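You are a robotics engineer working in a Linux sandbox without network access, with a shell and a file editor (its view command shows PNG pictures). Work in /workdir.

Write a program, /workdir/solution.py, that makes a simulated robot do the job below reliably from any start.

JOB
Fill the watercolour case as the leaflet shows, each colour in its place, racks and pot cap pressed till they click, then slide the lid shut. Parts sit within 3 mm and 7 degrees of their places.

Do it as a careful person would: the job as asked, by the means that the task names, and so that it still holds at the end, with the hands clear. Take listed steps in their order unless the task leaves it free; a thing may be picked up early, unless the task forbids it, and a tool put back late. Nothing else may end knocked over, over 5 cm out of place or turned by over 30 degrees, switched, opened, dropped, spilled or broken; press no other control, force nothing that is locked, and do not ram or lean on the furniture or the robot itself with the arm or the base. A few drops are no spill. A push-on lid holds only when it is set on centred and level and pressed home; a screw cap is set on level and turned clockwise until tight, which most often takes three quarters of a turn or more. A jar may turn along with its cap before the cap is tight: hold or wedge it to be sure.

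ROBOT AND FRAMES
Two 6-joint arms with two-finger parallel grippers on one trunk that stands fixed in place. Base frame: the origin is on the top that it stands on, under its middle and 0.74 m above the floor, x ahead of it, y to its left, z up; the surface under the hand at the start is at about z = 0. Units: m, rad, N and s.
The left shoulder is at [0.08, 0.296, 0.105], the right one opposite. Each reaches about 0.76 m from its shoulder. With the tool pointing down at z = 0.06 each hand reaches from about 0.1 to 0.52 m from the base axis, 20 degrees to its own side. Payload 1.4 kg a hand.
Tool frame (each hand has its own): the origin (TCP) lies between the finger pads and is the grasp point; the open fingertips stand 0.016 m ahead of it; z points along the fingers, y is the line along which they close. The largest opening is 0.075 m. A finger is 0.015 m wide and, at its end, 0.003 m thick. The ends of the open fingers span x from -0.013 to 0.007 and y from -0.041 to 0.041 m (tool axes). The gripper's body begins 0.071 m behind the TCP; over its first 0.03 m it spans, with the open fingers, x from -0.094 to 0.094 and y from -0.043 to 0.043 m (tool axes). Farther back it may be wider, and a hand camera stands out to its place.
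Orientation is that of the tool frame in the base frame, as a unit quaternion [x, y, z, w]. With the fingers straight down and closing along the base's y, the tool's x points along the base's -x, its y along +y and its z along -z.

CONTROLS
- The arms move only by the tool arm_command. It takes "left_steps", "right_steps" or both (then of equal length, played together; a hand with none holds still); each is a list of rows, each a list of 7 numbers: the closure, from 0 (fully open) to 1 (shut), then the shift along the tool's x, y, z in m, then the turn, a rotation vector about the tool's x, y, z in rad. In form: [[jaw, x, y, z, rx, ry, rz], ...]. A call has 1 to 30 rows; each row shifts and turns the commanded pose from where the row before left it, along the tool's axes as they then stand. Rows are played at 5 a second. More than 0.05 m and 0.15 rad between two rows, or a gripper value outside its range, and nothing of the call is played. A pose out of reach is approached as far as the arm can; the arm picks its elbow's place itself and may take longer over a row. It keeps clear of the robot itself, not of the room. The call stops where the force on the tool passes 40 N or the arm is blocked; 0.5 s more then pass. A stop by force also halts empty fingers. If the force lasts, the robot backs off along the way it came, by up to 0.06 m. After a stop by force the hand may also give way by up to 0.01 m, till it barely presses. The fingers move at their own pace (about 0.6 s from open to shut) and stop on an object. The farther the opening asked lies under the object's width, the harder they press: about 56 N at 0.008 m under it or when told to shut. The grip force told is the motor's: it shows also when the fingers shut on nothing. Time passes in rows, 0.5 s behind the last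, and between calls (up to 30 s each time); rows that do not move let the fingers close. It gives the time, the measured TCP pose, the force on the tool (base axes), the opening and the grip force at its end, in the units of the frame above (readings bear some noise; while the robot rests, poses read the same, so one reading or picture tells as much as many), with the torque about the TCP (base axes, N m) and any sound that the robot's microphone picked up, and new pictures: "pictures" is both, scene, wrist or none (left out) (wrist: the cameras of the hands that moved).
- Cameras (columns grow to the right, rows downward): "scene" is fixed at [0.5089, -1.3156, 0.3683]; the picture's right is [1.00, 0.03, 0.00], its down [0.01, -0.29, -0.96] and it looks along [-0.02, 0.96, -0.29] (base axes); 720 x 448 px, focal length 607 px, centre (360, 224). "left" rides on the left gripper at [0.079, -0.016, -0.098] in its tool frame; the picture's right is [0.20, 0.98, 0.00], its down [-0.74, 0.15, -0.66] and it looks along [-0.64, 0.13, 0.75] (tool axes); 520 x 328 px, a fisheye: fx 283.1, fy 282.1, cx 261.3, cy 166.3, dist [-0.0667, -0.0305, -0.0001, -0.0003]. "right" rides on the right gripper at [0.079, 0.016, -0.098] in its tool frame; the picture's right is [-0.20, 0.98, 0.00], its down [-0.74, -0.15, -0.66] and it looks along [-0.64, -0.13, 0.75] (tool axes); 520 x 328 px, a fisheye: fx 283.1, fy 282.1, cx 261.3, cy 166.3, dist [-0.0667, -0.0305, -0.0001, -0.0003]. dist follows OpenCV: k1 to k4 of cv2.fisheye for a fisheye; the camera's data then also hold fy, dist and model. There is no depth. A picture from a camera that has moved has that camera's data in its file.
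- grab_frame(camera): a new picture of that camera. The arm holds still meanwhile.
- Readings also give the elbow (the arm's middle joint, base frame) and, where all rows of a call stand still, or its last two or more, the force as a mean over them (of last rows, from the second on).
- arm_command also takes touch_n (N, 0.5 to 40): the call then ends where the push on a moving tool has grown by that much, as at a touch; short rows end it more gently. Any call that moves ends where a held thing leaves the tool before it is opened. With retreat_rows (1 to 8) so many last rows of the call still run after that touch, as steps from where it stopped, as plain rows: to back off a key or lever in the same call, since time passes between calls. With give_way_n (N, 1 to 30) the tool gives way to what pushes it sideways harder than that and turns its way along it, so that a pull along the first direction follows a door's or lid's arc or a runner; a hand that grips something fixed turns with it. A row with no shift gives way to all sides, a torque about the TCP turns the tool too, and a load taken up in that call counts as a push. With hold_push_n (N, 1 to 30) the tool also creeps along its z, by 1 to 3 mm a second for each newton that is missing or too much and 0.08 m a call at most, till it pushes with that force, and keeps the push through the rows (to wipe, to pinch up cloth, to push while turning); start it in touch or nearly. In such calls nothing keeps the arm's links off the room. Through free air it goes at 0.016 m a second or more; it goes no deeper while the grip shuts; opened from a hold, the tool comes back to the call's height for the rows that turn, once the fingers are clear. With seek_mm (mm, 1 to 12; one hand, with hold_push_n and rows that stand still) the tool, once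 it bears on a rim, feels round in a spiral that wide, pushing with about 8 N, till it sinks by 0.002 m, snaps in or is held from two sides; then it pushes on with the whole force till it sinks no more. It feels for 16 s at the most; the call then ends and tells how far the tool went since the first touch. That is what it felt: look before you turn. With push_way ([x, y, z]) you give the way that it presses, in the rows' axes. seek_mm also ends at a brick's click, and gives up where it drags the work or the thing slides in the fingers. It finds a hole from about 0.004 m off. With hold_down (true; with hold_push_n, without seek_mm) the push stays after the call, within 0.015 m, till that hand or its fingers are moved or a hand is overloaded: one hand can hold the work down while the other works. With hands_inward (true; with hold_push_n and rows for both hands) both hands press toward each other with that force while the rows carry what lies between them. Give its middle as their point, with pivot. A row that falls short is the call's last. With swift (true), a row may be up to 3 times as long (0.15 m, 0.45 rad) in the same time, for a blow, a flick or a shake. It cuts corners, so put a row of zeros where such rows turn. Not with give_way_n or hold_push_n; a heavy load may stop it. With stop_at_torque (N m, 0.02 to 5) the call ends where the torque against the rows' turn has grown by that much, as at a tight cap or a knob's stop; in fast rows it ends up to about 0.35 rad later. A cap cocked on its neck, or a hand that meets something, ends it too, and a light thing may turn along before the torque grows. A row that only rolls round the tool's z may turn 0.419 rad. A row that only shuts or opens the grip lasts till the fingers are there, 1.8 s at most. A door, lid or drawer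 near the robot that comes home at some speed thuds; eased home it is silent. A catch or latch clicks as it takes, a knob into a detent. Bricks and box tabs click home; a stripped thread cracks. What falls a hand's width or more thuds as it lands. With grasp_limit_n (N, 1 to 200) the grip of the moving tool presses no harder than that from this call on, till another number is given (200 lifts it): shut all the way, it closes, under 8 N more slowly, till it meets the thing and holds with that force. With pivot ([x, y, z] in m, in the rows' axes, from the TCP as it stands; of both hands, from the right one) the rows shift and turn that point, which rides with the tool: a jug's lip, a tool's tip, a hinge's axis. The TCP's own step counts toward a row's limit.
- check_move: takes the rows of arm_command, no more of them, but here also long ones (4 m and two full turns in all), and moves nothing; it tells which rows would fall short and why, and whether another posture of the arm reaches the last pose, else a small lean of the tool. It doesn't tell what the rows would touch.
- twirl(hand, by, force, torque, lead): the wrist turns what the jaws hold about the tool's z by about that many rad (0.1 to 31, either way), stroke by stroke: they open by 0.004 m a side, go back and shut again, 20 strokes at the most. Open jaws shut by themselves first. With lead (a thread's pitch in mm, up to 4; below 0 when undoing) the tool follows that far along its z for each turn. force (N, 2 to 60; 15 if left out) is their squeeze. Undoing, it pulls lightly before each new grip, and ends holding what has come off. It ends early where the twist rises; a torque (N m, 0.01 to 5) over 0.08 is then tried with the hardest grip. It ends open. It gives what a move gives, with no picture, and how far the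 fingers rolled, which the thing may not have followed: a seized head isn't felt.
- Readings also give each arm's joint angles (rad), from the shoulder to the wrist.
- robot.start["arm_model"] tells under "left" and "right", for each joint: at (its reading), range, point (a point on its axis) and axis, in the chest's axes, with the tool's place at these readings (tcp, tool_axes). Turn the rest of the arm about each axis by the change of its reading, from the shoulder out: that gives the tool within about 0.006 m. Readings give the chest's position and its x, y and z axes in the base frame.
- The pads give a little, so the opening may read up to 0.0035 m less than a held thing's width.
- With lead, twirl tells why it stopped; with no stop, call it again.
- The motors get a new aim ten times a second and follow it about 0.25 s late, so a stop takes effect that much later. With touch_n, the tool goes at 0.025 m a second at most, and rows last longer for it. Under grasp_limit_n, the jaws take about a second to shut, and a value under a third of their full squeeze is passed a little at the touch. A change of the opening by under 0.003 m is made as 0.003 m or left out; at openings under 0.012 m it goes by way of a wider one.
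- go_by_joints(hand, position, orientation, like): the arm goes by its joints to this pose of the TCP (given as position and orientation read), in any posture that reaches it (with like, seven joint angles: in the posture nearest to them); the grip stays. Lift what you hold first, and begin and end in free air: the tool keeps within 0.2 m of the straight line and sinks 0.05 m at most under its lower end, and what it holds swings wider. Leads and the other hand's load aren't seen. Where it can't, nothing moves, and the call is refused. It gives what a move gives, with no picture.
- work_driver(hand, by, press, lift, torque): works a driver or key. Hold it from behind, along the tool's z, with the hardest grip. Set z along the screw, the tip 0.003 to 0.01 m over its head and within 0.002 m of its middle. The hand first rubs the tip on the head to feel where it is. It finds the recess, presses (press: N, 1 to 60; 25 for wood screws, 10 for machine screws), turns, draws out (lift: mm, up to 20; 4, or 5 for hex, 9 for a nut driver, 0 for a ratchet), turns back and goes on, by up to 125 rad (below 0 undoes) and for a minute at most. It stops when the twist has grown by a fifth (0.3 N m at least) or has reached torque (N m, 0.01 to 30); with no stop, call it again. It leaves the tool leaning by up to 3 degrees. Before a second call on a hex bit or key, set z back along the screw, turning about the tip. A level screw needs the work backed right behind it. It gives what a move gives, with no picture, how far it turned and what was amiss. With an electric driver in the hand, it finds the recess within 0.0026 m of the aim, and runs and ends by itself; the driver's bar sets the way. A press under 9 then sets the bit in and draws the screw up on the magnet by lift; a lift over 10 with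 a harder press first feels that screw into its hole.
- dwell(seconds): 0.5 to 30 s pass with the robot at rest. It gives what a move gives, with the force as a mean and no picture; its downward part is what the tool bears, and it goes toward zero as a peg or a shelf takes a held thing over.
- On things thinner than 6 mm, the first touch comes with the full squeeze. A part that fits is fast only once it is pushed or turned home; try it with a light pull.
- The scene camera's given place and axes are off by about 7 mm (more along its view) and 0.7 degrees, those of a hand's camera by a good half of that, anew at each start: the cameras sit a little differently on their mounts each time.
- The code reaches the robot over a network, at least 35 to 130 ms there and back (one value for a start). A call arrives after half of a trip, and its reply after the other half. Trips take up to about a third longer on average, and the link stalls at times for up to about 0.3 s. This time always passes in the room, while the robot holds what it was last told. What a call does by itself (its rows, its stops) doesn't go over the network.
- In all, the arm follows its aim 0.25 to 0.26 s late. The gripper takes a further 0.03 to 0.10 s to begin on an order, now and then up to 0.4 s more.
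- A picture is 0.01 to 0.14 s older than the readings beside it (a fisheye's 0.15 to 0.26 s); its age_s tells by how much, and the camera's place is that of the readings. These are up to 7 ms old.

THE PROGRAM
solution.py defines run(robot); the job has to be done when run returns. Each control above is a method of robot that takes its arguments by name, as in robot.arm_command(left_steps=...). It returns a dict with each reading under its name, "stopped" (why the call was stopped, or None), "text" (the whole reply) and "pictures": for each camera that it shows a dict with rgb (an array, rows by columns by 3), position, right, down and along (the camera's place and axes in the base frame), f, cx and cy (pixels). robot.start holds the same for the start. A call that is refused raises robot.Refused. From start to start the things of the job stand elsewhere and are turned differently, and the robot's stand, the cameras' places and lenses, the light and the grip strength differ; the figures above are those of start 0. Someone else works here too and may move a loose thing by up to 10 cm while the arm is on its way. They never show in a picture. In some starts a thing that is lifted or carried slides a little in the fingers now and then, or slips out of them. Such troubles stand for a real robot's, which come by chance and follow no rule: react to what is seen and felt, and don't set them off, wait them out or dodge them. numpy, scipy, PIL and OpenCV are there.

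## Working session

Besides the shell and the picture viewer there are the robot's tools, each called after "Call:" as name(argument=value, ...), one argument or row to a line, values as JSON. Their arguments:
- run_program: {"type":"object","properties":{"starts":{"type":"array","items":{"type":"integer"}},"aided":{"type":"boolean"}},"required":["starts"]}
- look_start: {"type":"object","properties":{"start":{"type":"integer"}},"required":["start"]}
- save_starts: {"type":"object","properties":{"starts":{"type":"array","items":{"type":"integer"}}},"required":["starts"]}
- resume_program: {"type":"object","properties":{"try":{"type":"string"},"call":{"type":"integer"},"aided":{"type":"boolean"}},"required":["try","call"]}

Start 0 reads:
clock: 0.0
left_position: [0.2977, 0.2418, 0.1295]
left_orientation: [0.006, 1.0, -0.004, -0.007]
left_contact_force: [-0.4, 1.1, 0.2]
left_moment: [0.02, 0.02, 0.01]
left_finger_gap: 0.075
left_grip_force: 0.0
left_joint angles: [0.199, 0.07, 0.0, 1.738, 1.346, 1.56, 0.187]
left_elbow: [0.098, 0.2919, 0.3681]
right_position: [0.1872, -0.6299, 0.1172]
right_orientation: [0.011, 1.0, -0.002, -0.004]
right_contact_force: [0.0, 0.2, -0.7]
right_moment: [-0.03, -0.01, -0.03]
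right_finger_gap: 0.075
right_grip_force: 0.1
right_joint angles: [-1.089, 0.391, 0.0, 1.389, 1.363, 1.581, -1.068]
right_elbow: [0.1162, -0.4069, 0.349]
chest position: [0.0001, -0.0001, 0.105]
chest axes: [[1.0, 0.0, 0.0], [0.0, 1.0, 0.0], [0.0, 0.0, 1.0]]
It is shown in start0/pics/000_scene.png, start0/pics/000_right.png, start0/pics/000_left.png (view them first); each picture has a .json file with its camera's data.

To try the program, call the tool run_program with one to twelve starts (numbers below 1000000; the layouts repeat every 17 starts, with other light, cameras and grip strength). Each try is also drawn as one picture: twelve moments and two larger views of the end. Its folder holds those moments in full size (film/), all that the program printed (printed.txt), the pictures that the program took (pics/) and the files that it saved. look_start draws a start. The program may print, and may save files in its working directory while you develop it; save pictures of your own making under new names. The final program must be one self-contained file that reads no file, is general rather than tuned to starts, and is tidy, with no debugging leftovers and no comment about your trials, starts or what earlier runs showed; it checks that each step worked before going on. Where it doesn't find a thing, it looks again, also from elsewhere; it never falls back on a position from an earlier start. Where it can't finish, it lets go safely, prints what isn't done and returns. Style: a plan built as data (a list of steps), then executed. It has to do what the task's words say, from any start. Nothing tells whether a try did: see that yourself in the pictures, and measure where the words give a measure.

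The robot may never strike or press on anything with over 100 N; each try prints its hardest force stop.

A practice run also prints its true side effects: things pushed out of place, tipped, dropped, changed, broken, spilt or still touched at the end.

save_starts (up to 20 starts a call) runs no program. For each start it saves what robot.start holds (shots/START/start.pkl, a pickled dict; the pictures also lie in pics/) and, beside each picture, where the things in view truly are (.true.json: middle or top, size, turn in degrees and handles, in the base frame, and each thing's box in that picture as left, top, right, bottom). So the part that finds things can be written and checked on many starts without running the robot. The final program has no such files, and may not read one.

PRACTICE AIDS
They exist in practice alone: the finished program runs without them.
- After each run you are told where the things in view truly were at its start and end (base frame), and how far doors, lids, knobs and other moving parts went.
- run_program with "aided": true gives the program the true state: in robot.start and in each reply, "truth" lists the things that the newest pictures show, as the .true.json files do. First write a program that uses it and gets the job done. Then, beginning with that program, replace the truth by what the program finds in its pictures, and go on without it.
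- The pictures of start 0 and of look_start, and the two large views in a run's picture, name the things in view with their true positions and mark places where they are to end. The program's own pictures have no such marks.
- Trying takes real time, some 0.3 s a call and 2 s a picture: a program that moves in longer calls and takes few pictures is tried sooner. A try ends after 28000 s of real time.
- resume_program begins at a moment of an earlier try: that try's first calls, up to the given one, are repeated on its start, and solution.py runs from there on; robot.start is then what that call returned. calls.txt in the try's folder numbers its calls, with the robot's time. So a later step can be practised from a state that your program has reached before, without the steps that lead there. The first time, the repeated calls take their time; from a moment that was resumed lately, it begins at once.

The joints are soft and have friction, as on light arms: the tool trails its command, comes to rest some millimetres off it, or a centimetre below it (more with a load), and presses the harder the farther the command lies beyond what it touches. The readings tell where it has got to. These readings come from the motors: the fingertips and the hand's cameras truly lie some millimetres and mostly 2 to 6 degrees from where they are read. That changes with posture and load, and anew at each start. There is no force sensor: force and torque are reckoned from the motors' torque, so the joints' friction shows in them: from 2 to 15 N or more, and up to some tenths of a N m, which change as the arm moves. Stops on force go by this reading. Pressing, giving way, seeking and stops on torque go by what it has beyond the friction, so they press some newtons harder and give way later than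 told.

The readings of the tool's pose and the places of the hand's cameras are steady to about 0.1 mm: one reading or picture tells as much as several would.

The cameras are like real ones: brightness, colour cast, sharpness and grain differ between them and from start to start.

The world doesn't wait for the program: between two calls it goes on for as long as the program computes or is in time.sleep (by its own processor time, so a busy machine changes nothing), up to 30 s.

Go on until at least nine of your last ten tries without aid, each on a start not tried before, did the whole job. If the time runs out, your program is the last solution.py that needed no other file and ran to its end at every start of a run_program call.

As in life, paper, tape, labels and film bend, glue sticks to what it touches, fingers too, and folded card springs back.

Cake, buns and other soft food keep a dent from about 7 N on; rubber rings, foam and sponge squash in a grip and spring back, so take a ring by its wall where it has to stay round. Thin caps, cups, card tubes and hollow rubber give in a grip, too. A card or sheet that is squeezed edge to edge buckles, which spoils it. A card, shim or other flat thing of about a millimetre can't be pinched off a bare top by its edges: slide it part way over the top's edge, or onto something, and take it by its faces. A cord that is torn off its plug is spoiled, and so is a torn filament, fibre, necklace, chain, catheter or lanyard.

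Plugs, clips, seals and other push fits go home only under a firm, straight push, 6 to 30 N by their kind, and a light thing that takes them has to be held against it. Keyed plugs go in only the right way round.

```bash
cd /workdir; ls -laR . | head -50; cat start0/pics/*.json; nproc; free -g; python3 -c "import sys, numpy, scipy, cv2; print(sys.version, numpy.__version__, scipy.__version__, cv2.__version__)"
```

```text
.:
total 16
drwxr-xr-x  4 agent agent 4096 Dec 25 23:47 .
drwxr-xr-x 22 root  root  4096 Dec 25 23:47 ..
drwxr-xr-x  2 agent agent 4096 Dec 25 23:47 pics
drwxr-xr-x  3 agent agent 4096 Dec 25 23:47 start0

./pics:
total 8
drwxr-xr-x 2 agent agent 4096 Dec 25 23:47 .
drwxr-xr-x 4 agent agent 4096 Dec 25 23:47 ..

./start0:
total 12
drwxr-xr-x 3 agent agent 4096 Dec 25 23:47 .
drwxr-xr-x 4 agent agent 4096 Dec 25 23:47 ..
drwxr-xr-x 2 agent agent 4096 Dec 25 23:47 pics

./start0/pics:
total 912
drwxr-xr-x 2 agent agent   4096 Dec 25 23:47 .
drwxr-xr-x 3 agent agent   4096 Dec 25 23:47 ..
-rw-r--r-- 1 agent agent    277 Jan  1  1970 000_left.json
-rw-r--r-- 1 agent agent 217792 Jan  1  1970 000_left.png
-rw-r--r-- 1 agent agent    280 Jan  1  1970 000_right.json
-rw-r--r-- 1 agent agent 198832 Jan  1  1970 000_right.png
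-rw-r--r-- 1 agent agent    196 Jan  1  1970 000_scene.json
-rw-r--r-- 1 agent agent 490875 Jan  1  1970 000_scene.png
{"position": [0.2206, 0.2261, 0.2285], "right": [-0.1909, 0.9816, -0.0073], "down": [0.7503, 0.1507, 0.6437], "along": [0.633, 0.1174, -0.7653], "f": 283.1, "cx": 261.3, "cy": 166.3, "fy": 282.1, "dist": [-0.0667, -0.0305, -0.0001, -0.0003], "model": "fisheye", "age_s": 0.197}{"position": [0.1099, -0.6122, 0.2166], "right": [0.2231, 0.9748, -0.0078], "down": [0.7421, -0.1647, 0.6497], "along": [0.6321, -0.1508, -0.7601], "f": 283.1, "cx": 261.3, "cy": 166.3, "fy": 282.1, "dist": [-0.0667, -0.0305, -0.0001, -0.0003], "model": "fisheye", "age_s": 0.204}{"position": [0.5089, -1.3156, 0.3683], "right": [0.9997, 0.025, 0.0], "down": [0.0072, -0.2878, -0.9577], "along": [-0.024, 0.9574, -0.2879], "f": 606.9, "cx": 360.0, "cy": 224.0, "age_s": 0.117}2
               total        used        free      shared  buff/cache   available
Mem:               3           0           3           0           0           3
Swap:              0           0           0
3.13.15 (main, Aug  5 2026, 12:25:43) [GCC 15.3.0] 2.3.5 1.16.1 4.12.0
```

View /workdir/start0/pics/000_scene.png

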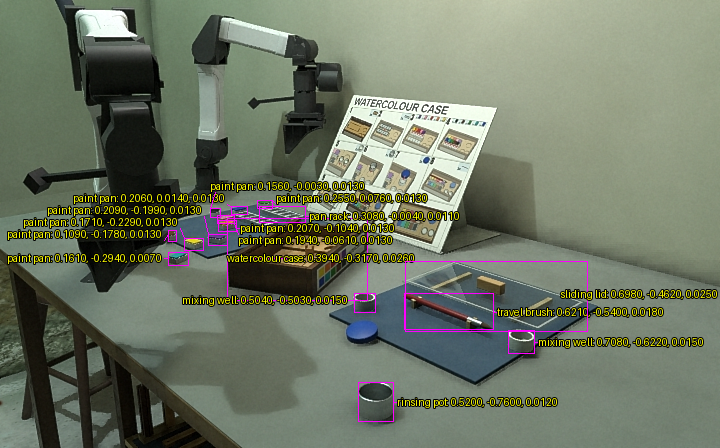

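View /workdir/start0/pics/000_right.png

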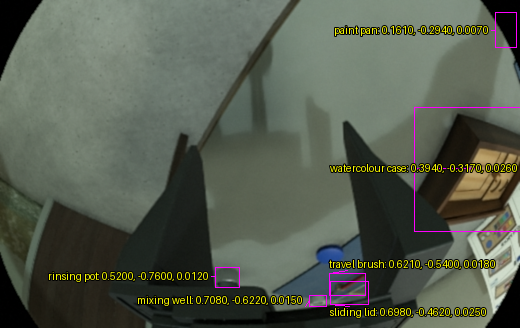

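View /workdir/start0/pics/000_left.png

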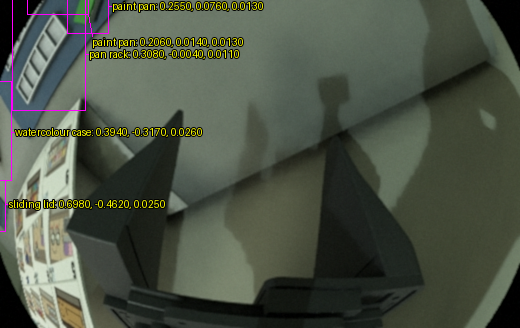

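Call:
save_starts(
  starts=[0,1,2,3,4,5,6,7,8,9,10,11,12,13,14,15,16],
)

```text
shots/0: start.pkl, pics/000_scene.true.json, pics/000_right.true.json, pics/000_left.true.json
shots/1: start.pkl, pics/000_scene.true.json, pics/000_right.true.json, pics/000_left.true.json
shots/2: start.pkl, pics/000_scene.true.json, pics/000_right.true.json, pics/000_left.true.json
shots/3: start.pkl, pics/000_scene.true.json, pics/000_right.true.json, pics/000_left.true.json
shots/4: start.pkl, pics/000_scene.true.json, pics/000_right.true.json, pics/000_left.true.json
shots/5: start.pkl, pics/000_scene.true.json, pics/000_right.true.json, pics/000_left.true.json
shots/6: start.pkl, pics/000_scene.true.json, pics/000_right.true.json, pics/000_left.true.json
shots/7: start.pkl, pics/000_scene.true.json, pics/000_right.true.json, pics/000_left.true.json
shots/8: start.pkl, pics/000_scene.true.json, pics/000_right.true.json, pics/000_left.true.json
shots/9: start.pkl, pics/000_scene.true.json, pics/000_right.true.json, pics/000_left.true.json
shots/10: start.pkl, pics/000_scene.true.json, pics/000_right.true.json, pics/000_left.true.json
shots/11: start.pkl, pics/000_scene.true.json, pics/000_right.true.json, pics/000_left.true.json
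shots/12: start.pkl, pics/000_scene.true.json, pics/000_right.true.json, pics/000_left.true.json
shots/13: start.pkl, pics/000_scene.true.json, pics/000_right.true.json, pics/000_left.true.json
shots/14: start.pkl, pics/000_scene.true.json, pics/000_right.true.json, pics/000_left.true.json
shots/15: start.pkl, pics/000_scene.true.json, pics/000_right.true.json, pics/000_left.true.json
shots/16: start.pkl, pics/000_scene.true.json, pics/000_right.true.json, pics/000_left.true.json
```

```bash
cd /workdir; ls -R shots/0; cat shots/0/pics/000_scene.true.json; echo; python3 -c "
import pickle
d=pickle.load(open('shots/0/start.pkl','rb'))
for k,v in d.items():
    if k=='pictures':
        for c,p in v.items(): print(c,{a:(b if a!='rgb' else b.shape) for a,b in p.items()})
    else: print(k,repr(v))
"
```

```text
shots/0:
pics
start.pkl

shots/0/pics:
000_left.json
000_left.png
000_left.true.json
000_right.json
000_right.png
000_right.true.json
000_scene.json
000_scene.png
000_scene.true.json
{"time_s": 0.0, "things": [{"name": "watercolour case", "centre": [0.394, -0.317, 0.026], "size": [0.256, 0.15, 0.051], "yaw": 71.0, "tilt": 0, "foot_top_z": [0.0, 0.051], "box": [227, 218, 367, 300]}, {"name": "paint pan", "centre": [0.171, -0.229, 0.013], "size": [0.02, 0.03, 0.014], "yaw": 55.0, "tilt": 0, "foot_top_z": [0.006, 0.02], "box": [184, 238, 203, 250]}, {"name": "paint pan", "centre": [0.207, -0.104, 0.013], "size": [0.02, 0.03, 0.014], "yaw": -45.0, "tilt": 0, "foot_top_z": [0.006, 0.02], "box": [218, 220, 236, 231]}, {"name": "paint pan", "centre": [0.194, -0.061, 0.013], "size": [0.02, 0.03, 0.014], "yaw": 137.0, "tilt": 0, "foot_top_z": [0.006, 0.02], "box": [217, 215, 234, 223]}, {"name": "paint pan", "centre": [0.209, -0.199, 0.013], "size": [0.02, 0.03, 0.014], "yaw":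 -113.0, "tilt": 0, "foot_top_z": [0.006, 0.02], "box": [208, 234, 227, 245]}, {"name": "paint pan", "centre": [0.206, 0.014, 0.013], "size": [0.02, 0.03, 0.014], "yaw": 133.0, "tilt": 0, "foot_top_z": [0.006, 0.02], "box": [231, 206, 247, 214]}, {"name": "paint pan", "centre": [0.161, -0.294, 0.007], "size": [0.02, 0.03, 0.014], "yaw": -25.0, "tilt": 0, "foot_top_z": [0.0, 0.014], "box": [168, 252, 188, 265]}, {"name": "paint pan", "centre": [0.255, 0.076, 0.013], "size": [0.02, 0.03, 0.014], "yaw": 75.0, "tilt": 0, "foot_top_z": [0.006, 0.02], "box": [257, 200, 272, 208]}, {"name": "paint pan", "centre": [0.109, -0.178, 0.013], "size": [0.02, 0.03, 0.014], "yaw": -159.0, "tilt": 0, "foot_top_z": [0.006, 0.02], "box": [168, 230, 176, 241]}, {"name": "paint pan", "centre": [0.156, -0.003, 0.013], "size": [0.02, 0.03, 0.014], "yaw": -171.0, "tilt": 0, "foot_top_z": [0.006, 0.02], "box": [210, 208, 220, 217]}, {"name": "mixing well", "centre": [0.504, -0.503, 0.015], "size": [0.032, 0.032, 0.017], "yaw": -45.0, "tilt": 0, "foot_top_z": [0.006, 0.023], "box": [354, 293, 375, 312]}, {"name": "mixing well", "centre": [0.708, -0.622, 0.015], "size": [0.032, 0.032, 0.017], "yaw": 32.0, "tilt": 0, "foot_top_z": [0.006, 0.023], "box": [508, 330, 534, 353]}, {"name": "rinsing pot", "centre": [0.52, -0.76, 0.012], "size": [0.038, 0.038, 0.024], "yaw": -139.0, "tilt": 0, "foot_top_z": [0.0, 0.024], "box": [358, 382, 393, 421]}, {"name": "travel brush", "centre": [0.621, -0.54, 0.018], "size": [0.157, 0.009, 0.009], "yaw": -45.0, "tilt": 11, "foot_top_z": [0.013, 0.024], "box": [404, 293, 493, 329]}, {"name": "sliding lid", "centre": [0.698, -0.462, 0.025], "size": [0.247, 0.137, 0.021], "yaw": -45.0, "tilt": 0, "foot_top_z": [0.014, 0.035], "box": [405, 261, 587, 331]}, {"name": "pan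 rack", "centre": [0.308, -0.004, 0.011], "size": [0.123, 0.037, 0.01], "yaw": -45.0, "tilt": 0, "foot_top_z": [0.006, 0.016], "box": [259, 206, 305, 222]}]}
stopped None
text 'clock: 0.0\nleft_position: [0.2977, 0.2418, 0.1295]\nleft_orientation: [0.006, 1.0, -0.004, -0.007]\nleft_contact_force: [-0.4, 1.1, 0.2]\nleft_moment: [0.02, 0.02, 0.01]\nleft_finger_gap: 0.075\nleft_grip_force: 0.0\nleft_joint angles: [0.199, 0.07, 0.0, 1.738, 1.346, 1.56, 0.187]\nleft_elbow: [0.098, 0.2919, 0.3681]\nright_position: [0.1872, -0.6299, 0.1172]\nright_orientation: [0.011, 1.0, -0.002, -0.004]\nright_contact_force: [0.0, 0.2, -0.7]\nright_moment: [-0.03, -0.01, -0.03]\nright_finger_gap: 0.075\nright_grip_force: 0.1\nright_joint angles: [-1.089, 0.391, 0.0, 1.389, 1.363, 1.581, -1.068]\nright_elbow: [0.1162, -0.4069, 0.349]\nchest position: [0.0001, -0.0001, 0.105]\nchest axes: [[1.0, 0.0, 0.0], [0.0, 1.0, 0.0], [0.0, 0.0, 1.0]]'
clock 0.0
left_position [0.2977, 0.2418, 0.1295]
left_orientation [0.006, 1.0, -0.004, -0.007]
left_contact_force [-0.4, 1.1, 0.2]
left_moment [0.02, 0.02, 0.01]
left_finger_gap 0.075
left_grip_force 0.0
left_joint angles [0.199, 0.07, 0.0, 1.738, 1.346, 1.56, 0.187]
left_elbow [0.098, 0.2919, 0.3681]
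right_position [0.1872, -0.6299, 0.1172]
right_orientation [0.011, 1.0, -0.002, -0.004]
right_contact_force [0.0, 0.2, -0.7]
right_moment [-0.03, -0.01, -0.03]
right_finger_gap 0.075
right_grip_force 0.1
right_joint angles [-1.089, 0.391, 0.0, 1.389, 1.363, 1.581, -1.068]
right_elbow [0.1162, -0.4069, 0.349]
chest position [0.0001, -0.0001, 0.105]
chest axes [[1.0, 0.0, 0.0], [0.0, 1.0, 0.0], [0.0, 0.0, 1.0]]
scene {'position': array([ 0.5089, -1.3156,  0.3683]), 'right': array([0.9997, 0.025 , 0.    ]), 'down': array([ 0.0072, -0.2878, -0.9577]), 'along': array([-0.024 ,  0.9574, -0.2879]), 'f': 606.9, 'cx': 360.0, 'cy': 224.0, 'age_s': 0.117, 'rgb': (448, 720, 3)}
right {'position': array([ 0.1099, -0.6122,  0.2166]), 'right': array([ 0.2231,  0.9748, -0.0078]), 'down': array([ 0.7421, -0.1647,  0.6497]), 'along': array([ 0.6321, -0.1508, -0.7601]), 'f': 283.1, 'cx': 261.3, 'cy': 166.3, 'fy': 282.1, 'dist': array([-0.0667, -0.0305, -0.0001, -0.0003]), 'model': 'fisheye', 'age_s': 0.204, 'rgb': (328, 520, 3)}
left {'position': array([0.2206, 0.2261, 0.2285]), 'right': array([-0.1909,  0.9816, -0.0073]), 'down': array([0.7503, 0.1507, 0.6437]), 'along': array([ 0.633 ,  0.1174, -0.7653]), 'f': 283.1, 'cx': 261.3, 'cy': 166.3, 'fy': 282.1, 'dist': array([-0.0667, -0.0305, -0.0001, -0.0003]), 'model': 'fisheye', 'age_s': 0.197, 'rgb': (328, 520, 3)}
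arm_model {'left': {'at': [0.19949, 0.07016, 0.0, 1.73748, 1.34635, 1.55945, 0.18692], 'range': [[-2.58309, 3.01942], [-1.53589, 2.05949], [0.0, 0.0], [0.03491, 3.05433], [-1.53589, 1.53589], [0.03491, 3.10669], [-2.05949, 2.05949]], 'point': [[0.06, 0.3, -0.0409], [0.0796, 0.296, 0.0], [0.0796, 0.296, 0.0], [0.0977, 0.2923, 0.2634], [0.345, 0.2423, 0.2642], [0.3828, 0.2347, 0.1897], [0.3436, 0.2422, 0.1549]], 'axis': [[0.0, 0.0, -1.0], [0.1982, 0.9802, 0.0], [0.0, 0.0, 0.0], [0.1982, 0.9802, 0.0], [0.1982, 0.9802, 0.0], [0.9801, -0.1982, -0.0124], [0.0144, 0.0086, 0.9999]], 'slides': [False, False, False, False, False, False, False], 'tcp': [0.2977, 0.2417, 0.0246], 'tool_axes': [[-0.9998, 0.0127, 0.0143], [0.0126, 0.9999, -0.0088], [-0.0144, -0.0086, -0.9999]]}, 'right': {'at': [-1.08909, 0.3906, 0.0, 1.38893, 1.36275, 1.58074, -1.06832], 'range': [[-2.58309, 3.01942], [-1.53589, 2.05949], [0.0, 0.0], [0.03491, 3.05433], [-1.53589, 1.53589], [0.03491, 3.10669], [-2.05949, 2.05949]], 'point': [[0.06, -0.3, -0.0409], [0.0693, -0.3177, 0.0], [0.0693, -0.3177, 0.0], [0.1159, -0.4068, 0.2442], [0.2327, -0.6302, 0.2521], [0.2509, -0.6652, 0.178], [0.2323, -0.6303, 0.1428]], 'axis': [[0.0, 0.0, 1.0], [0.8862, 0.4633, 0.0], [0.0, 0.0, 0.0], [0.8862, 0.4633, 0.0], [0.8862, 0.4633, 0.0], [-0.4633, 0.8862, 0.0008], [-0.0092, -0.004, -1.0]], 'slides': [False, False, False, False, False, False, False], 'tcp': [0.1871, -0.6299, 0.0122], 'tool_axes': [[-0.9997, 0.0208, 0.0092], [0.0208, 0.9998, -0.0042], [-0.0092, -0.004, -1.0]]}}
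```

```bash
cd /workdir; cat > mont.py <<'E'
import pickle,sys,cv2,numpy as np
ims=[]
for s in range(17):
    d=pickle.load(open(f'shots/{s}/start.pkl','rb'))
    im=d['pictures']['scene']['rgb'][:,:,::-1].copy()
    cv2.putText(im,str(s),(10,30),0,1,(0,255,255),2)
    ims.append(im)
    print(s,np.round(d['pictures']['scene']['position'],2),np.round(d['pictures']['scene']['along'],2),d['pictures']['scene']['f'],im.shape,d['left_position'],d['right_position'])
ims.append(ims[0]*0)
for k in range(3):
    cv2.imwrite(f'pics/m{k}.png',np.vstack([np.hstack(ims[k*6+2*r:k*6+2*r+2]) for r in range(3)]))
E
python3 mont.py
```

```text
0 [ 0.51 -1.32  0.37] [-0.02  0.96 -0.29] 606.9 (448, 720, 3) [0.2977, 0.2418, 0.1295] [0.1872, -0.6299, 0.1172]
1 [ 0.9  -1.2   0.52] [-0.44  0.79 -0.43] 589.9 (448, 720, 3) [0.2988, 0.2414, 0.1253] [0.1863, -0.6274, 0.1172]
2 [-0.36 -0.7   0.52] [ 0.69  0.58 -0.43] 615.4 (448, 720, 3) [0.3983, 0.294, 0.1124] [0.3986, -0.2937, 0.1209]
3 [ 0.74 -1.28  0.61] [-0.22  0.85 -0.48] 615.4 (448, 720, 3) [0.2991, 0.2411, 0.1242] [0.1868, -0.6299, 0.1166]
4 [ 0.65 -1.26  0.52] [-0.16  0.87 -0.46] 550.8 (448, 720, 3) [0.2977, 0.2414, 0.1253] [0.1879, -0.6293, 0.1165]
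5 [ 1.   -1.49  0.52] [-0.46  0.83 -0.31] 615.4 (448, 720, 3) [0.2998, 0.242, 0.1408] [0.1874, -0.6296, 0.1158]
6 [ 0.78 -1.2   0.52] [-0.34  0.82 -0.47] 536.8 (448, 720, 3) [0.2988, 0.2404, 0.1253] [0.1677, -0.5346, 0.1246]
7 [-0.09 -0.4   1.1 ] [ 0.31  0.16 -0.94] 444.7 (448, 720, 3) [0.3983, 0.2931, 0.1146] [0.3987, -0.2938, 0.1225]
8 [-0.35 -0.53  0.47] [ 0.67  0.65 -0.35] 615.4 (448, 720, 3) [0.188, 0.6305, 0.106] [0.3989, -0.2948, 0.1215]
9 [-0.39  0.97  0.43] [ 0.63 -0.7  -0.34] 549.6 (448, 720, 3) [0.1855, 0.6265, 0.0996] [0.3975, -0.294, 0.1219]
10 [ 0.78 -1.27  0.55] [-0.31  0.83 -0.47] 566.4 (448, 720, 3) [0.2991, 0.2412, 0.1228] [0.187, -0.629, 0.1165]
11 [0.08 1.18 0.44] [ 0.29 -0.88 -0.37] 590.0 (448, 720, 3) [0.1854, 0.6242, 0.0853] [0.3978, -0.294, 0.1226]
12 [ 0.61 -1.28  0.5 ] [-0.2   0.89 -0.42] 597.0 (448, 720, 3) [0.2979, 0.2415, 0.1173] [0.1872, -0.6293, 0.1164]
13 [ 0.03 -0.04  1.12] [ 0.24  0.12 -0.96] 443.1 (448, 720, 3) [0.1869, 0.631, 0.1058] [0.3991, -0.2945, 0.1217]
14 [-0.19 -1.45  0.51] [ 0.36  0.87 -0.33] 615.4 (448, 720, 3) [0.3975, 0.2932, 0.1129] [0.3991, -0.2933, 0.1218]
15 [ 0.92 -1.5   0.74] [-0.32  0.82 -0.47] 615.4 (448, 720, 3) [0.2971, 0.2409, 0.1205] [0.1873, -0.6296, 0.1166]
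16 [ 0.49 -1.32  0.49] [-0.08  0.92 -0.39] 615.4 (448, 720, 3) [0.2998, 0.242, 0.1432] [0.1879, -0.6302, 0.1163]
```

View /workdir/pics/m0.png

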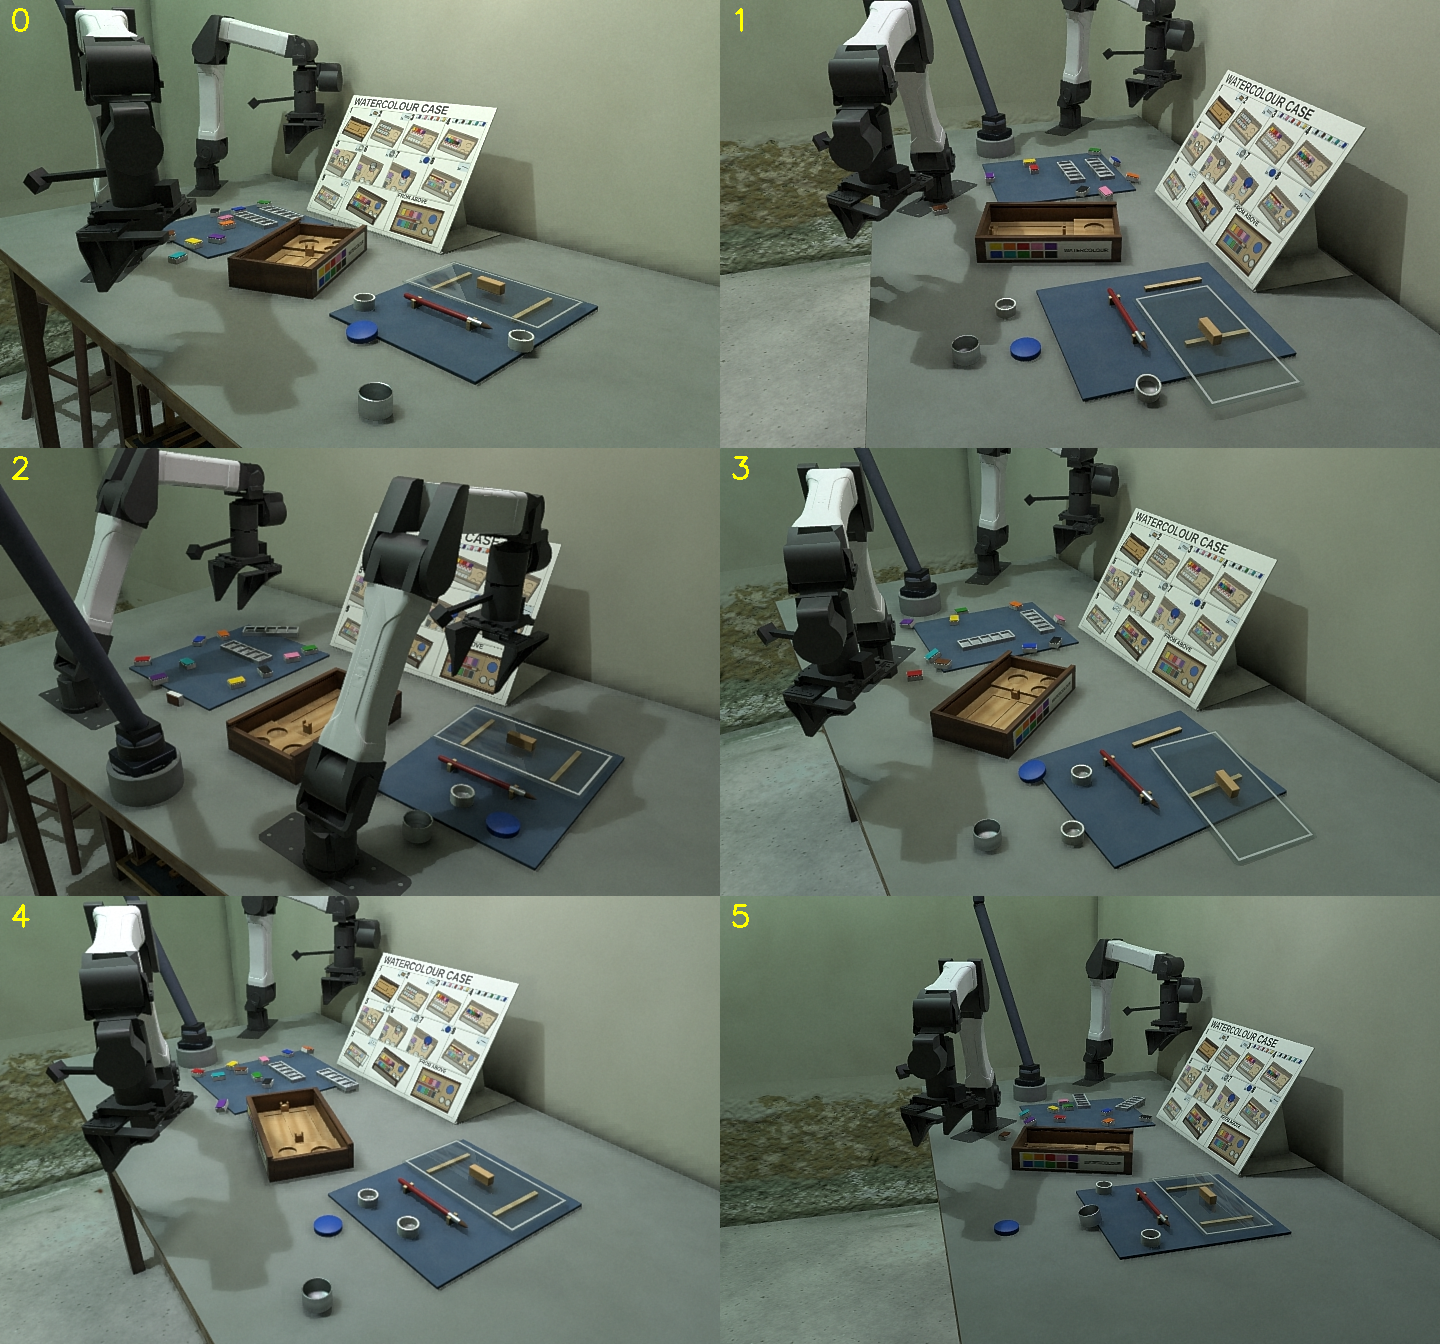

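View /workdir/pics/m1.png

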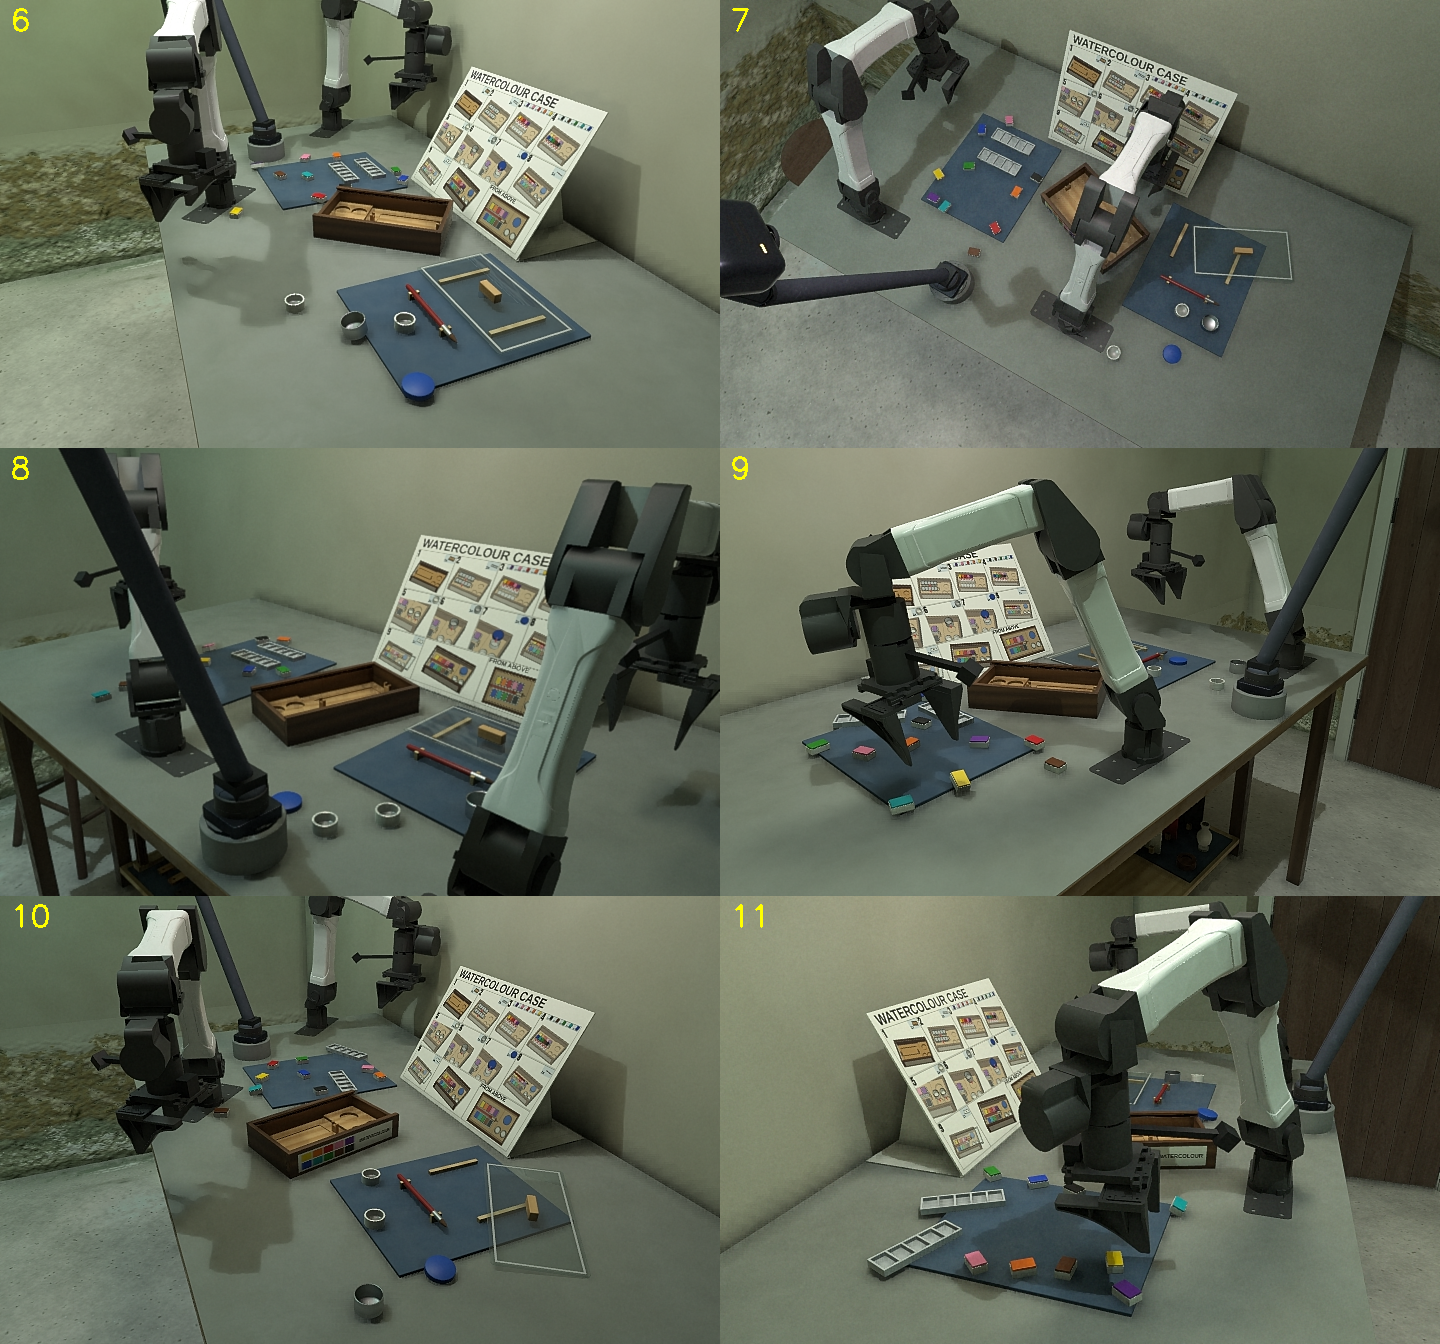

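View /workdir/pics/m2.png

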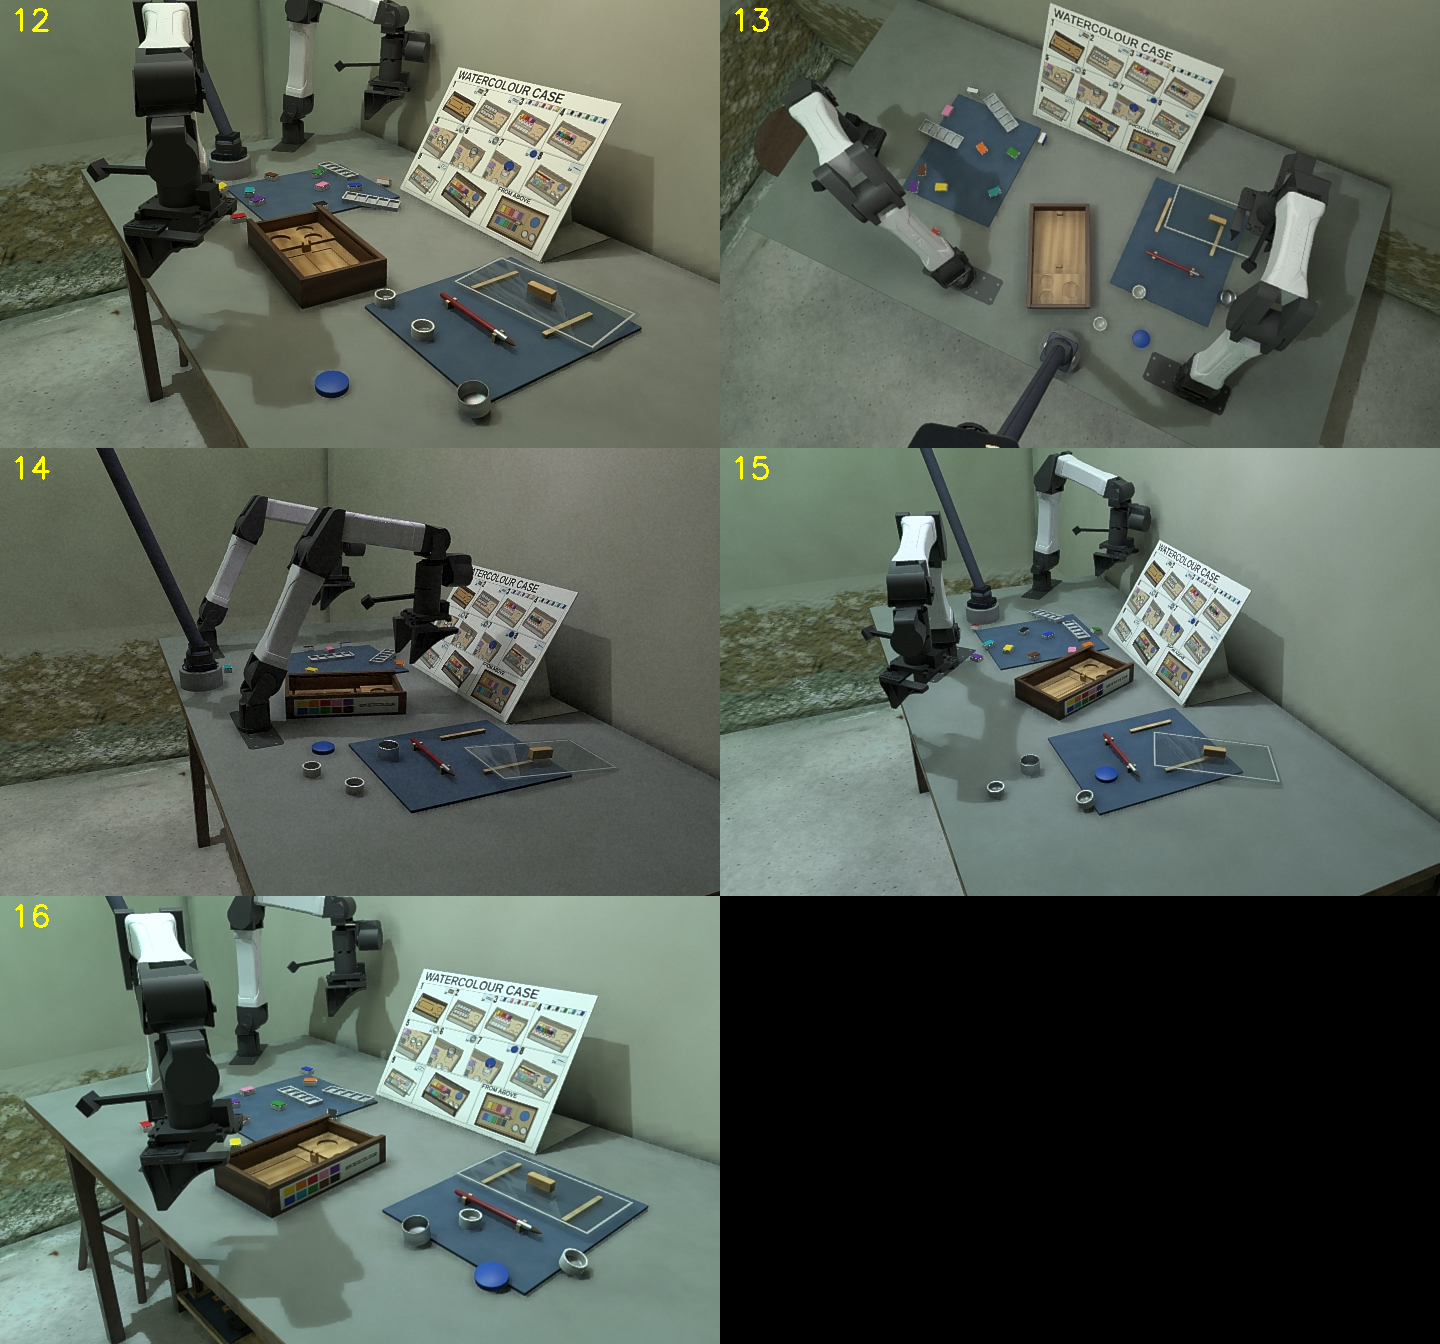

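```bash
cd /workdir; cat > lst.py <<'E'
import json,glob,sys
for s in map(int,sys.argv[1:]):
    T={}
    for f in sorted(glob.glob(f'shots/{s}/pics/*.true.json')):
        for t in json.load(open(f))['things']:
            T[(t['name'],tuple(t['centre']))]=t
    print('---',s)
    out={}
    for k in sorted(T):
        t=T[k]
        extra={a:b for a,b in t.items() if a not in('name','centre','size','yaw','tilt','foot_top_z','box')}
        out.setdefault(t['name'],[]).append('(%d %d %d y%d%s%s)'%(t['centre'][0]*1000,t['centre'][1]*1000,t['centre'][2]*1000,t['yaw'],(' t%d'%t['tilt'] if t['tilt'] else ''),extra or ''))
    print('; '.join(k+' '+''.join(v) for k,v in out.items()))
E
python3 lst.py $(seq 0 16)
```

```text
--- 0
mixing well (504 -503 15 y-45)(708 -622 15 y32); paint pan (109 -178 13 y-159)(156 -3 13 y-171)(161 -294 7 y-25)(171 -229 13 y55)(194 -61 13 y137)(206 14 13 y133)(207 -104 13 y-45)(209 -199 13 y-113)(255 76 13 y75); pan rack (308 -4 11 y-45); rinsing pot (520 -760 12 y-139); sliding lid (698 -462 25 y-45); travel brush (621 -540 18 y-45 t11); watercolour case (394 -317 26 y71)
--- 1
mixing well (441 -592 9 y-121)(703 -658 12 y138 t14); paint pan (110 -178 13 y-142)(116 -361 7 y-34)(141 -54 13 y134)(174 -86 13 y-141)(245 94 13 y-80)(319 61 10 y45 t23)(338 -147 13 y-176)(384 -127 10 y61 t13)(401 -18 11 y112 t13); pan rack (308 -4 11 y-45); rinsing pot (454 -706 12 y125); sliding lid (741 -525 25 y136); travel brush (621 -540 18 y-45 t11); watercolour case (386 -365 26 y29)
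--- 2
mixing well (253 -366 15 y-131); paint pan (170 177 10 y-173 t90)(193 261 13 y-104)(219 355 13 y-133)(269 277 13 y174)(278 137 13 y71)(345 133 13 y158)(356 354 13 y121)(410 340 13 y-19)(425 141 13 y63)(476 140 13 y-114); pan rack (498 283 11 y-51); rinsing pot (164 -354 12 y-179); sliding lid (417 -370 25 y-90); travel brush (307 -371 18 y-90 t11); watercolour case (264 -86 26 y-180)
--- 3
mixing well (558 -551 15 y-45)(575 -668 9 y-138); paint pan (23 -109 11 y-95 t14)(111 -3 7 y-48)(122 -66 13 y-157)(156 -324 7 y-60)(156 -245 12 y139 t24)(192 -273 13 y91)(231 55 13 y62)(340 -156 13 y108)(357 9 11 y31 t23)(385 -114 13 y-3); rinsing pot (466 -706 12 y101); sliding lid (773 -526 23 y-52 t6); travel brush (629 -543 18 y-45 t11); watercolour case (377 -387 26 y80)
--- 4
mixing well (540 -551 15 y135)(608 -612 15 y54); paint pan (49 -103 13 y-104)(107 -115 13 y-57)(113 -42 13 y-13)(146 -71 13 y-72)(176 -262 11 y-175 t14)(180 4 13 y41)(199 -103 13 y35)(224 66 13 y-121)(235 -134 13 y-174)(268 104 12 y152 t21); rinsing pot (510 -763 12 y55); sliding lid (715 -470 25 y-44); travel brush (638 -549 18 y-44 t11); watercolour case (370 -366 26 y-62)
--- 5
mixing well (504 -503 15 y-45)(660 -642 15 y73); paint pan (100 -176 12 y138 t22)(134 -30 13 y-45)(146 -105 13 y72)(147 -334 7 y7)(148 -224 12 y137 t23)(170 -67 13 y-45)(204 -167 13 y-70)(284 -54 13 y167)(327 -131 13 y-11)(398 -53 13 y-90); rinsing pot (538 -623 16 y24 t14); sliding lid (698 -462 25 y-45); travel brush (621 -540 18 y-45 t11); watercolour case (364 -369 26 y24)
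--- 6
mixing well (408 -587 9 y26)(591 -576 15 y-85); paint pan (28 -93 12 y-78 t21)(121 -135 13 y62)(124 -6 13 y-175)(131 -342 7 y-170)(187 -115 13 y-118)(197 37 13 y-148)(269 -216 13 y-97)(302 -144 13 y115)(374 11 7 y-142)(414 -49 13 y-2); rinsing pot (523 -612 16 y175 t12); sliding lid (698 -462 25 y-45); travel brush (621 -540 18 y-45 t11); watercolour case (450 -280 26 y-175)
--- 7
mixing well (40 -422 9 y-58)(204 -523 15 y150); paint pan (93 0 7 y17)(161 135 13 y-96)(168 176 13 y179)(172 -15 13 y-32)(232 203 13 y-27)(286 -10 13 y93)(292 145 13 y29)(348 -36 13 y176)(407 177 13 y117)(469 126 11 y-54 t15); rinsing pot (206 -592 18 y-12); sliding lid (409 -597 25 y114); travel brush (257 -521 18 y-90 t11); watercolour case (316 -227 26 y-113)
--- 8
mixing well (91 -41 9 y-148)(161 -82 9 y-87); paint pan (74 550 7 y-89)(132 563 7 y-124)(221 671 7 y-108)(231 463 13 y75)(298 562 13 y44)(336 450 13 y-53)(363 639 11 y-58 t18)(382 398 13 y-12)(479 595 13 y70)(521 568 7 y28); rinsing pot (247 -164 18 y-155); sliding lid (417 -70 25 y-90); travel brush (307 -71 18 y-90 t11); watercolour case (341 202 26 y165)
--- 9
mixing well (117 -51 9 y151)(254 -13 15 y78); paint pan (132 432 7 y-85)(197 564 12 y-104 t21)(203 408 13 y91)(204 655 13 y-19)(272 468 13 y-49)(349 553 13 y13)(376 617 13 y-70)(407 492 13 y-74)(453 657 13 y-177)(508 417 13 y-50); rinsing pot (131 -177 12 y52); sliding lid (433 -31 25 y89); travel brush (307 -71 18 y-90 t11); watercolour case (352 247 26 y31)
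--- 10
mixing well (510 -483 15 y-118)(554 -593 15 y-63); paint pan (105 -76 13 y2)(121 -162 13 y-10)(125 -348 7 y108)(139 -224 11 y-62 t14)(159 -19 13 y-50)(204 -104 13 y56)(281 -177 13 y-45)(338 -13 13 y-78)(382 -49 13 y47); pan rack (241 87 11 y-22); rinsing pot (601 -754 12 y-72); sliding lid (778 -490 23 y102 t5); travel brush (609 -521 18 y-46 t11); watercolour case (374 -371 26 y59)
--- 11
mixing well (249 -214 12 y-23 t12); paint pan (186 430 10 y179 t24)(208 653 13 y57)(238 600 13 y21)(286 443 13 y32)(291 630 13 y2)(341 647 13 y125)(347 438 13 y-116)(401 656 13 y-132)(411 429 13 y127)(492 426 13 y-130); pan rack (493 645 11 y69); rinsing pot (306 -185 18 y-1); sliding lid (417 -79 25 y93); travel brush (307 -71 18 y-90 t11); watercolour case (297 238 26 y-159)
--- 12
mixing well (482 -511 15 y104)(549 -582 15 y134); paint pan (32 -117 10 y48 t21)(106 -137 13 y-161)(117 -30 13 y-113)(134 -262 7 y-52)(144 -183 13 y-29)(219 14 13 y-7)(252 -66 13 y-24)(281 -177 13 y-45)(325 -51 13 y118)(382 7 10 y-100 t23); rinsing pot (627 -711 16 y-155 t14); sliding lid (714 -455 25 y-35); travel brush (621 -540 18 y-45 t11); watercolour case (333 -402 26 y131)
--- 13
mixing well (99 -60 9 y167)(207 -115 15 y-117); paint pan (125 418 7 y81)(214 525 13 y110)(243 460 13 y23)(264 530 13 y117)(290 327 13 y-131)(385 415 13 y-30)(409 334 13 y169)(446 555 13 y92)(480 281 10 y-87 t90)(531 522 10 y10 t90); rinsing pot (284 -314 15 y120 t12); sliding lid (456 -224 24 y93); travel brush (307 -171 18 y-90 t11); watercolour case (206 100 26 y-155)
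--- 14
mixing well (104 -534 9 y-87)(150 -616 9 y53); paint pan (79 79 7 y-9)(267 -37 13 y38)(321 -87 13 y30)(325 169 11 y11 t15)(373 124 13 y2)(439 170 10 y-91 t21)(497 -71 13 y-32); pan rack (356 64 11 y180)(490 16 11 y45); pot cap (153 -452 5 y58); rinsing pot (249 -533 18 y110); sliding lid (490 -653 23 y179 t6); travel brush (311 -583 18 y-90 t11); watercolour case (273 -245 26 y-16)
--- 15
mixing well (436 -719 9 y-132)(603 -687 12 y79 t15); paint pan (24 -84 10 y15 t15)(122 -181 13 y162)(125 -253 7 y76)(172 -66 13 y-3)(185 -189 13 y-172)(249 -68 13 y154)(267 -200 13 y-28)(350 -137 13 y18)(362 18 11 y142 t15)(378 -92 13 y148); rinsing pot (464 -630 12 y143); sliding lid (793 -474 24 y16 t5); travel brush (621 -540 18 y-45 t11); watercolour case (427 -301 26 y67)
--- 16
mixing well (583 -551 15 y-174)(705 -644 12 y60 t17); paint pan (-27 -220 7 y36)(120 -110 13 y121)(134 -30 13 y-45)(160 -197 13 y66)(174 -298 7 y-163)(221 -116 13 y57)(246 137 7 y-131)(268 35 13 y-88)(340 -163 12 y-176 t18); pan rack (363 -45 11 y145); rinsing pot (505 -584 16 y42 t12); sliding lid (700 -457 25 y-46); travel brush (622 -533 18 y-46 t11); watercolour case (316 -392 26 y50)
```

Call:
look_start(
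  start=13,
)

```text
clock: 0.0
left_position: [0.1869, 0.631, 0.1058]
left_orientation: [-0.009, 1.0, 0.002, -0.004]
left_contact_force: [0.1, 0.5, -0.2]
left_moment: [0.03, 0.01, 0.0]
left_finger_gap: 0.075
left_grip_force: 0.0
left_joint angles: [-1.091, 0.394, 0.0, 1.429, 1.319, 1.58, -1.073]
left_elbow: [0.1161, 0.408, 0.3491]
right_position: [0.3991, -0.2945, 0.1217]
right_orientation: [0.004, 1.0, 0.006, -0.008]
right_contact_force: [-0.7, 0.9, -1.2]
right_moment: [0.01, 0.01, 0.01]
right_finger_gap: 0.075
right_grip_force: 0.0
right_joint angles: [0.009, 0.452, 0.0, 1.285, 1.421, 1.559, 0.016]
right_elbow: [0.1949, -0.2988, 0.3429]
chest position: [-0.0003, -0.0002, 0.1049]
chest axes: [[1.0, 0.0, 0.0], [0.0, 1.0, 0.0], [0.0, 0.0, 1.0]]
pictures: runs/002_start13/pics/000_scene.png, runs/002_start13/pics/000_right.png, runs/002_start13/pics/000_left.png
```

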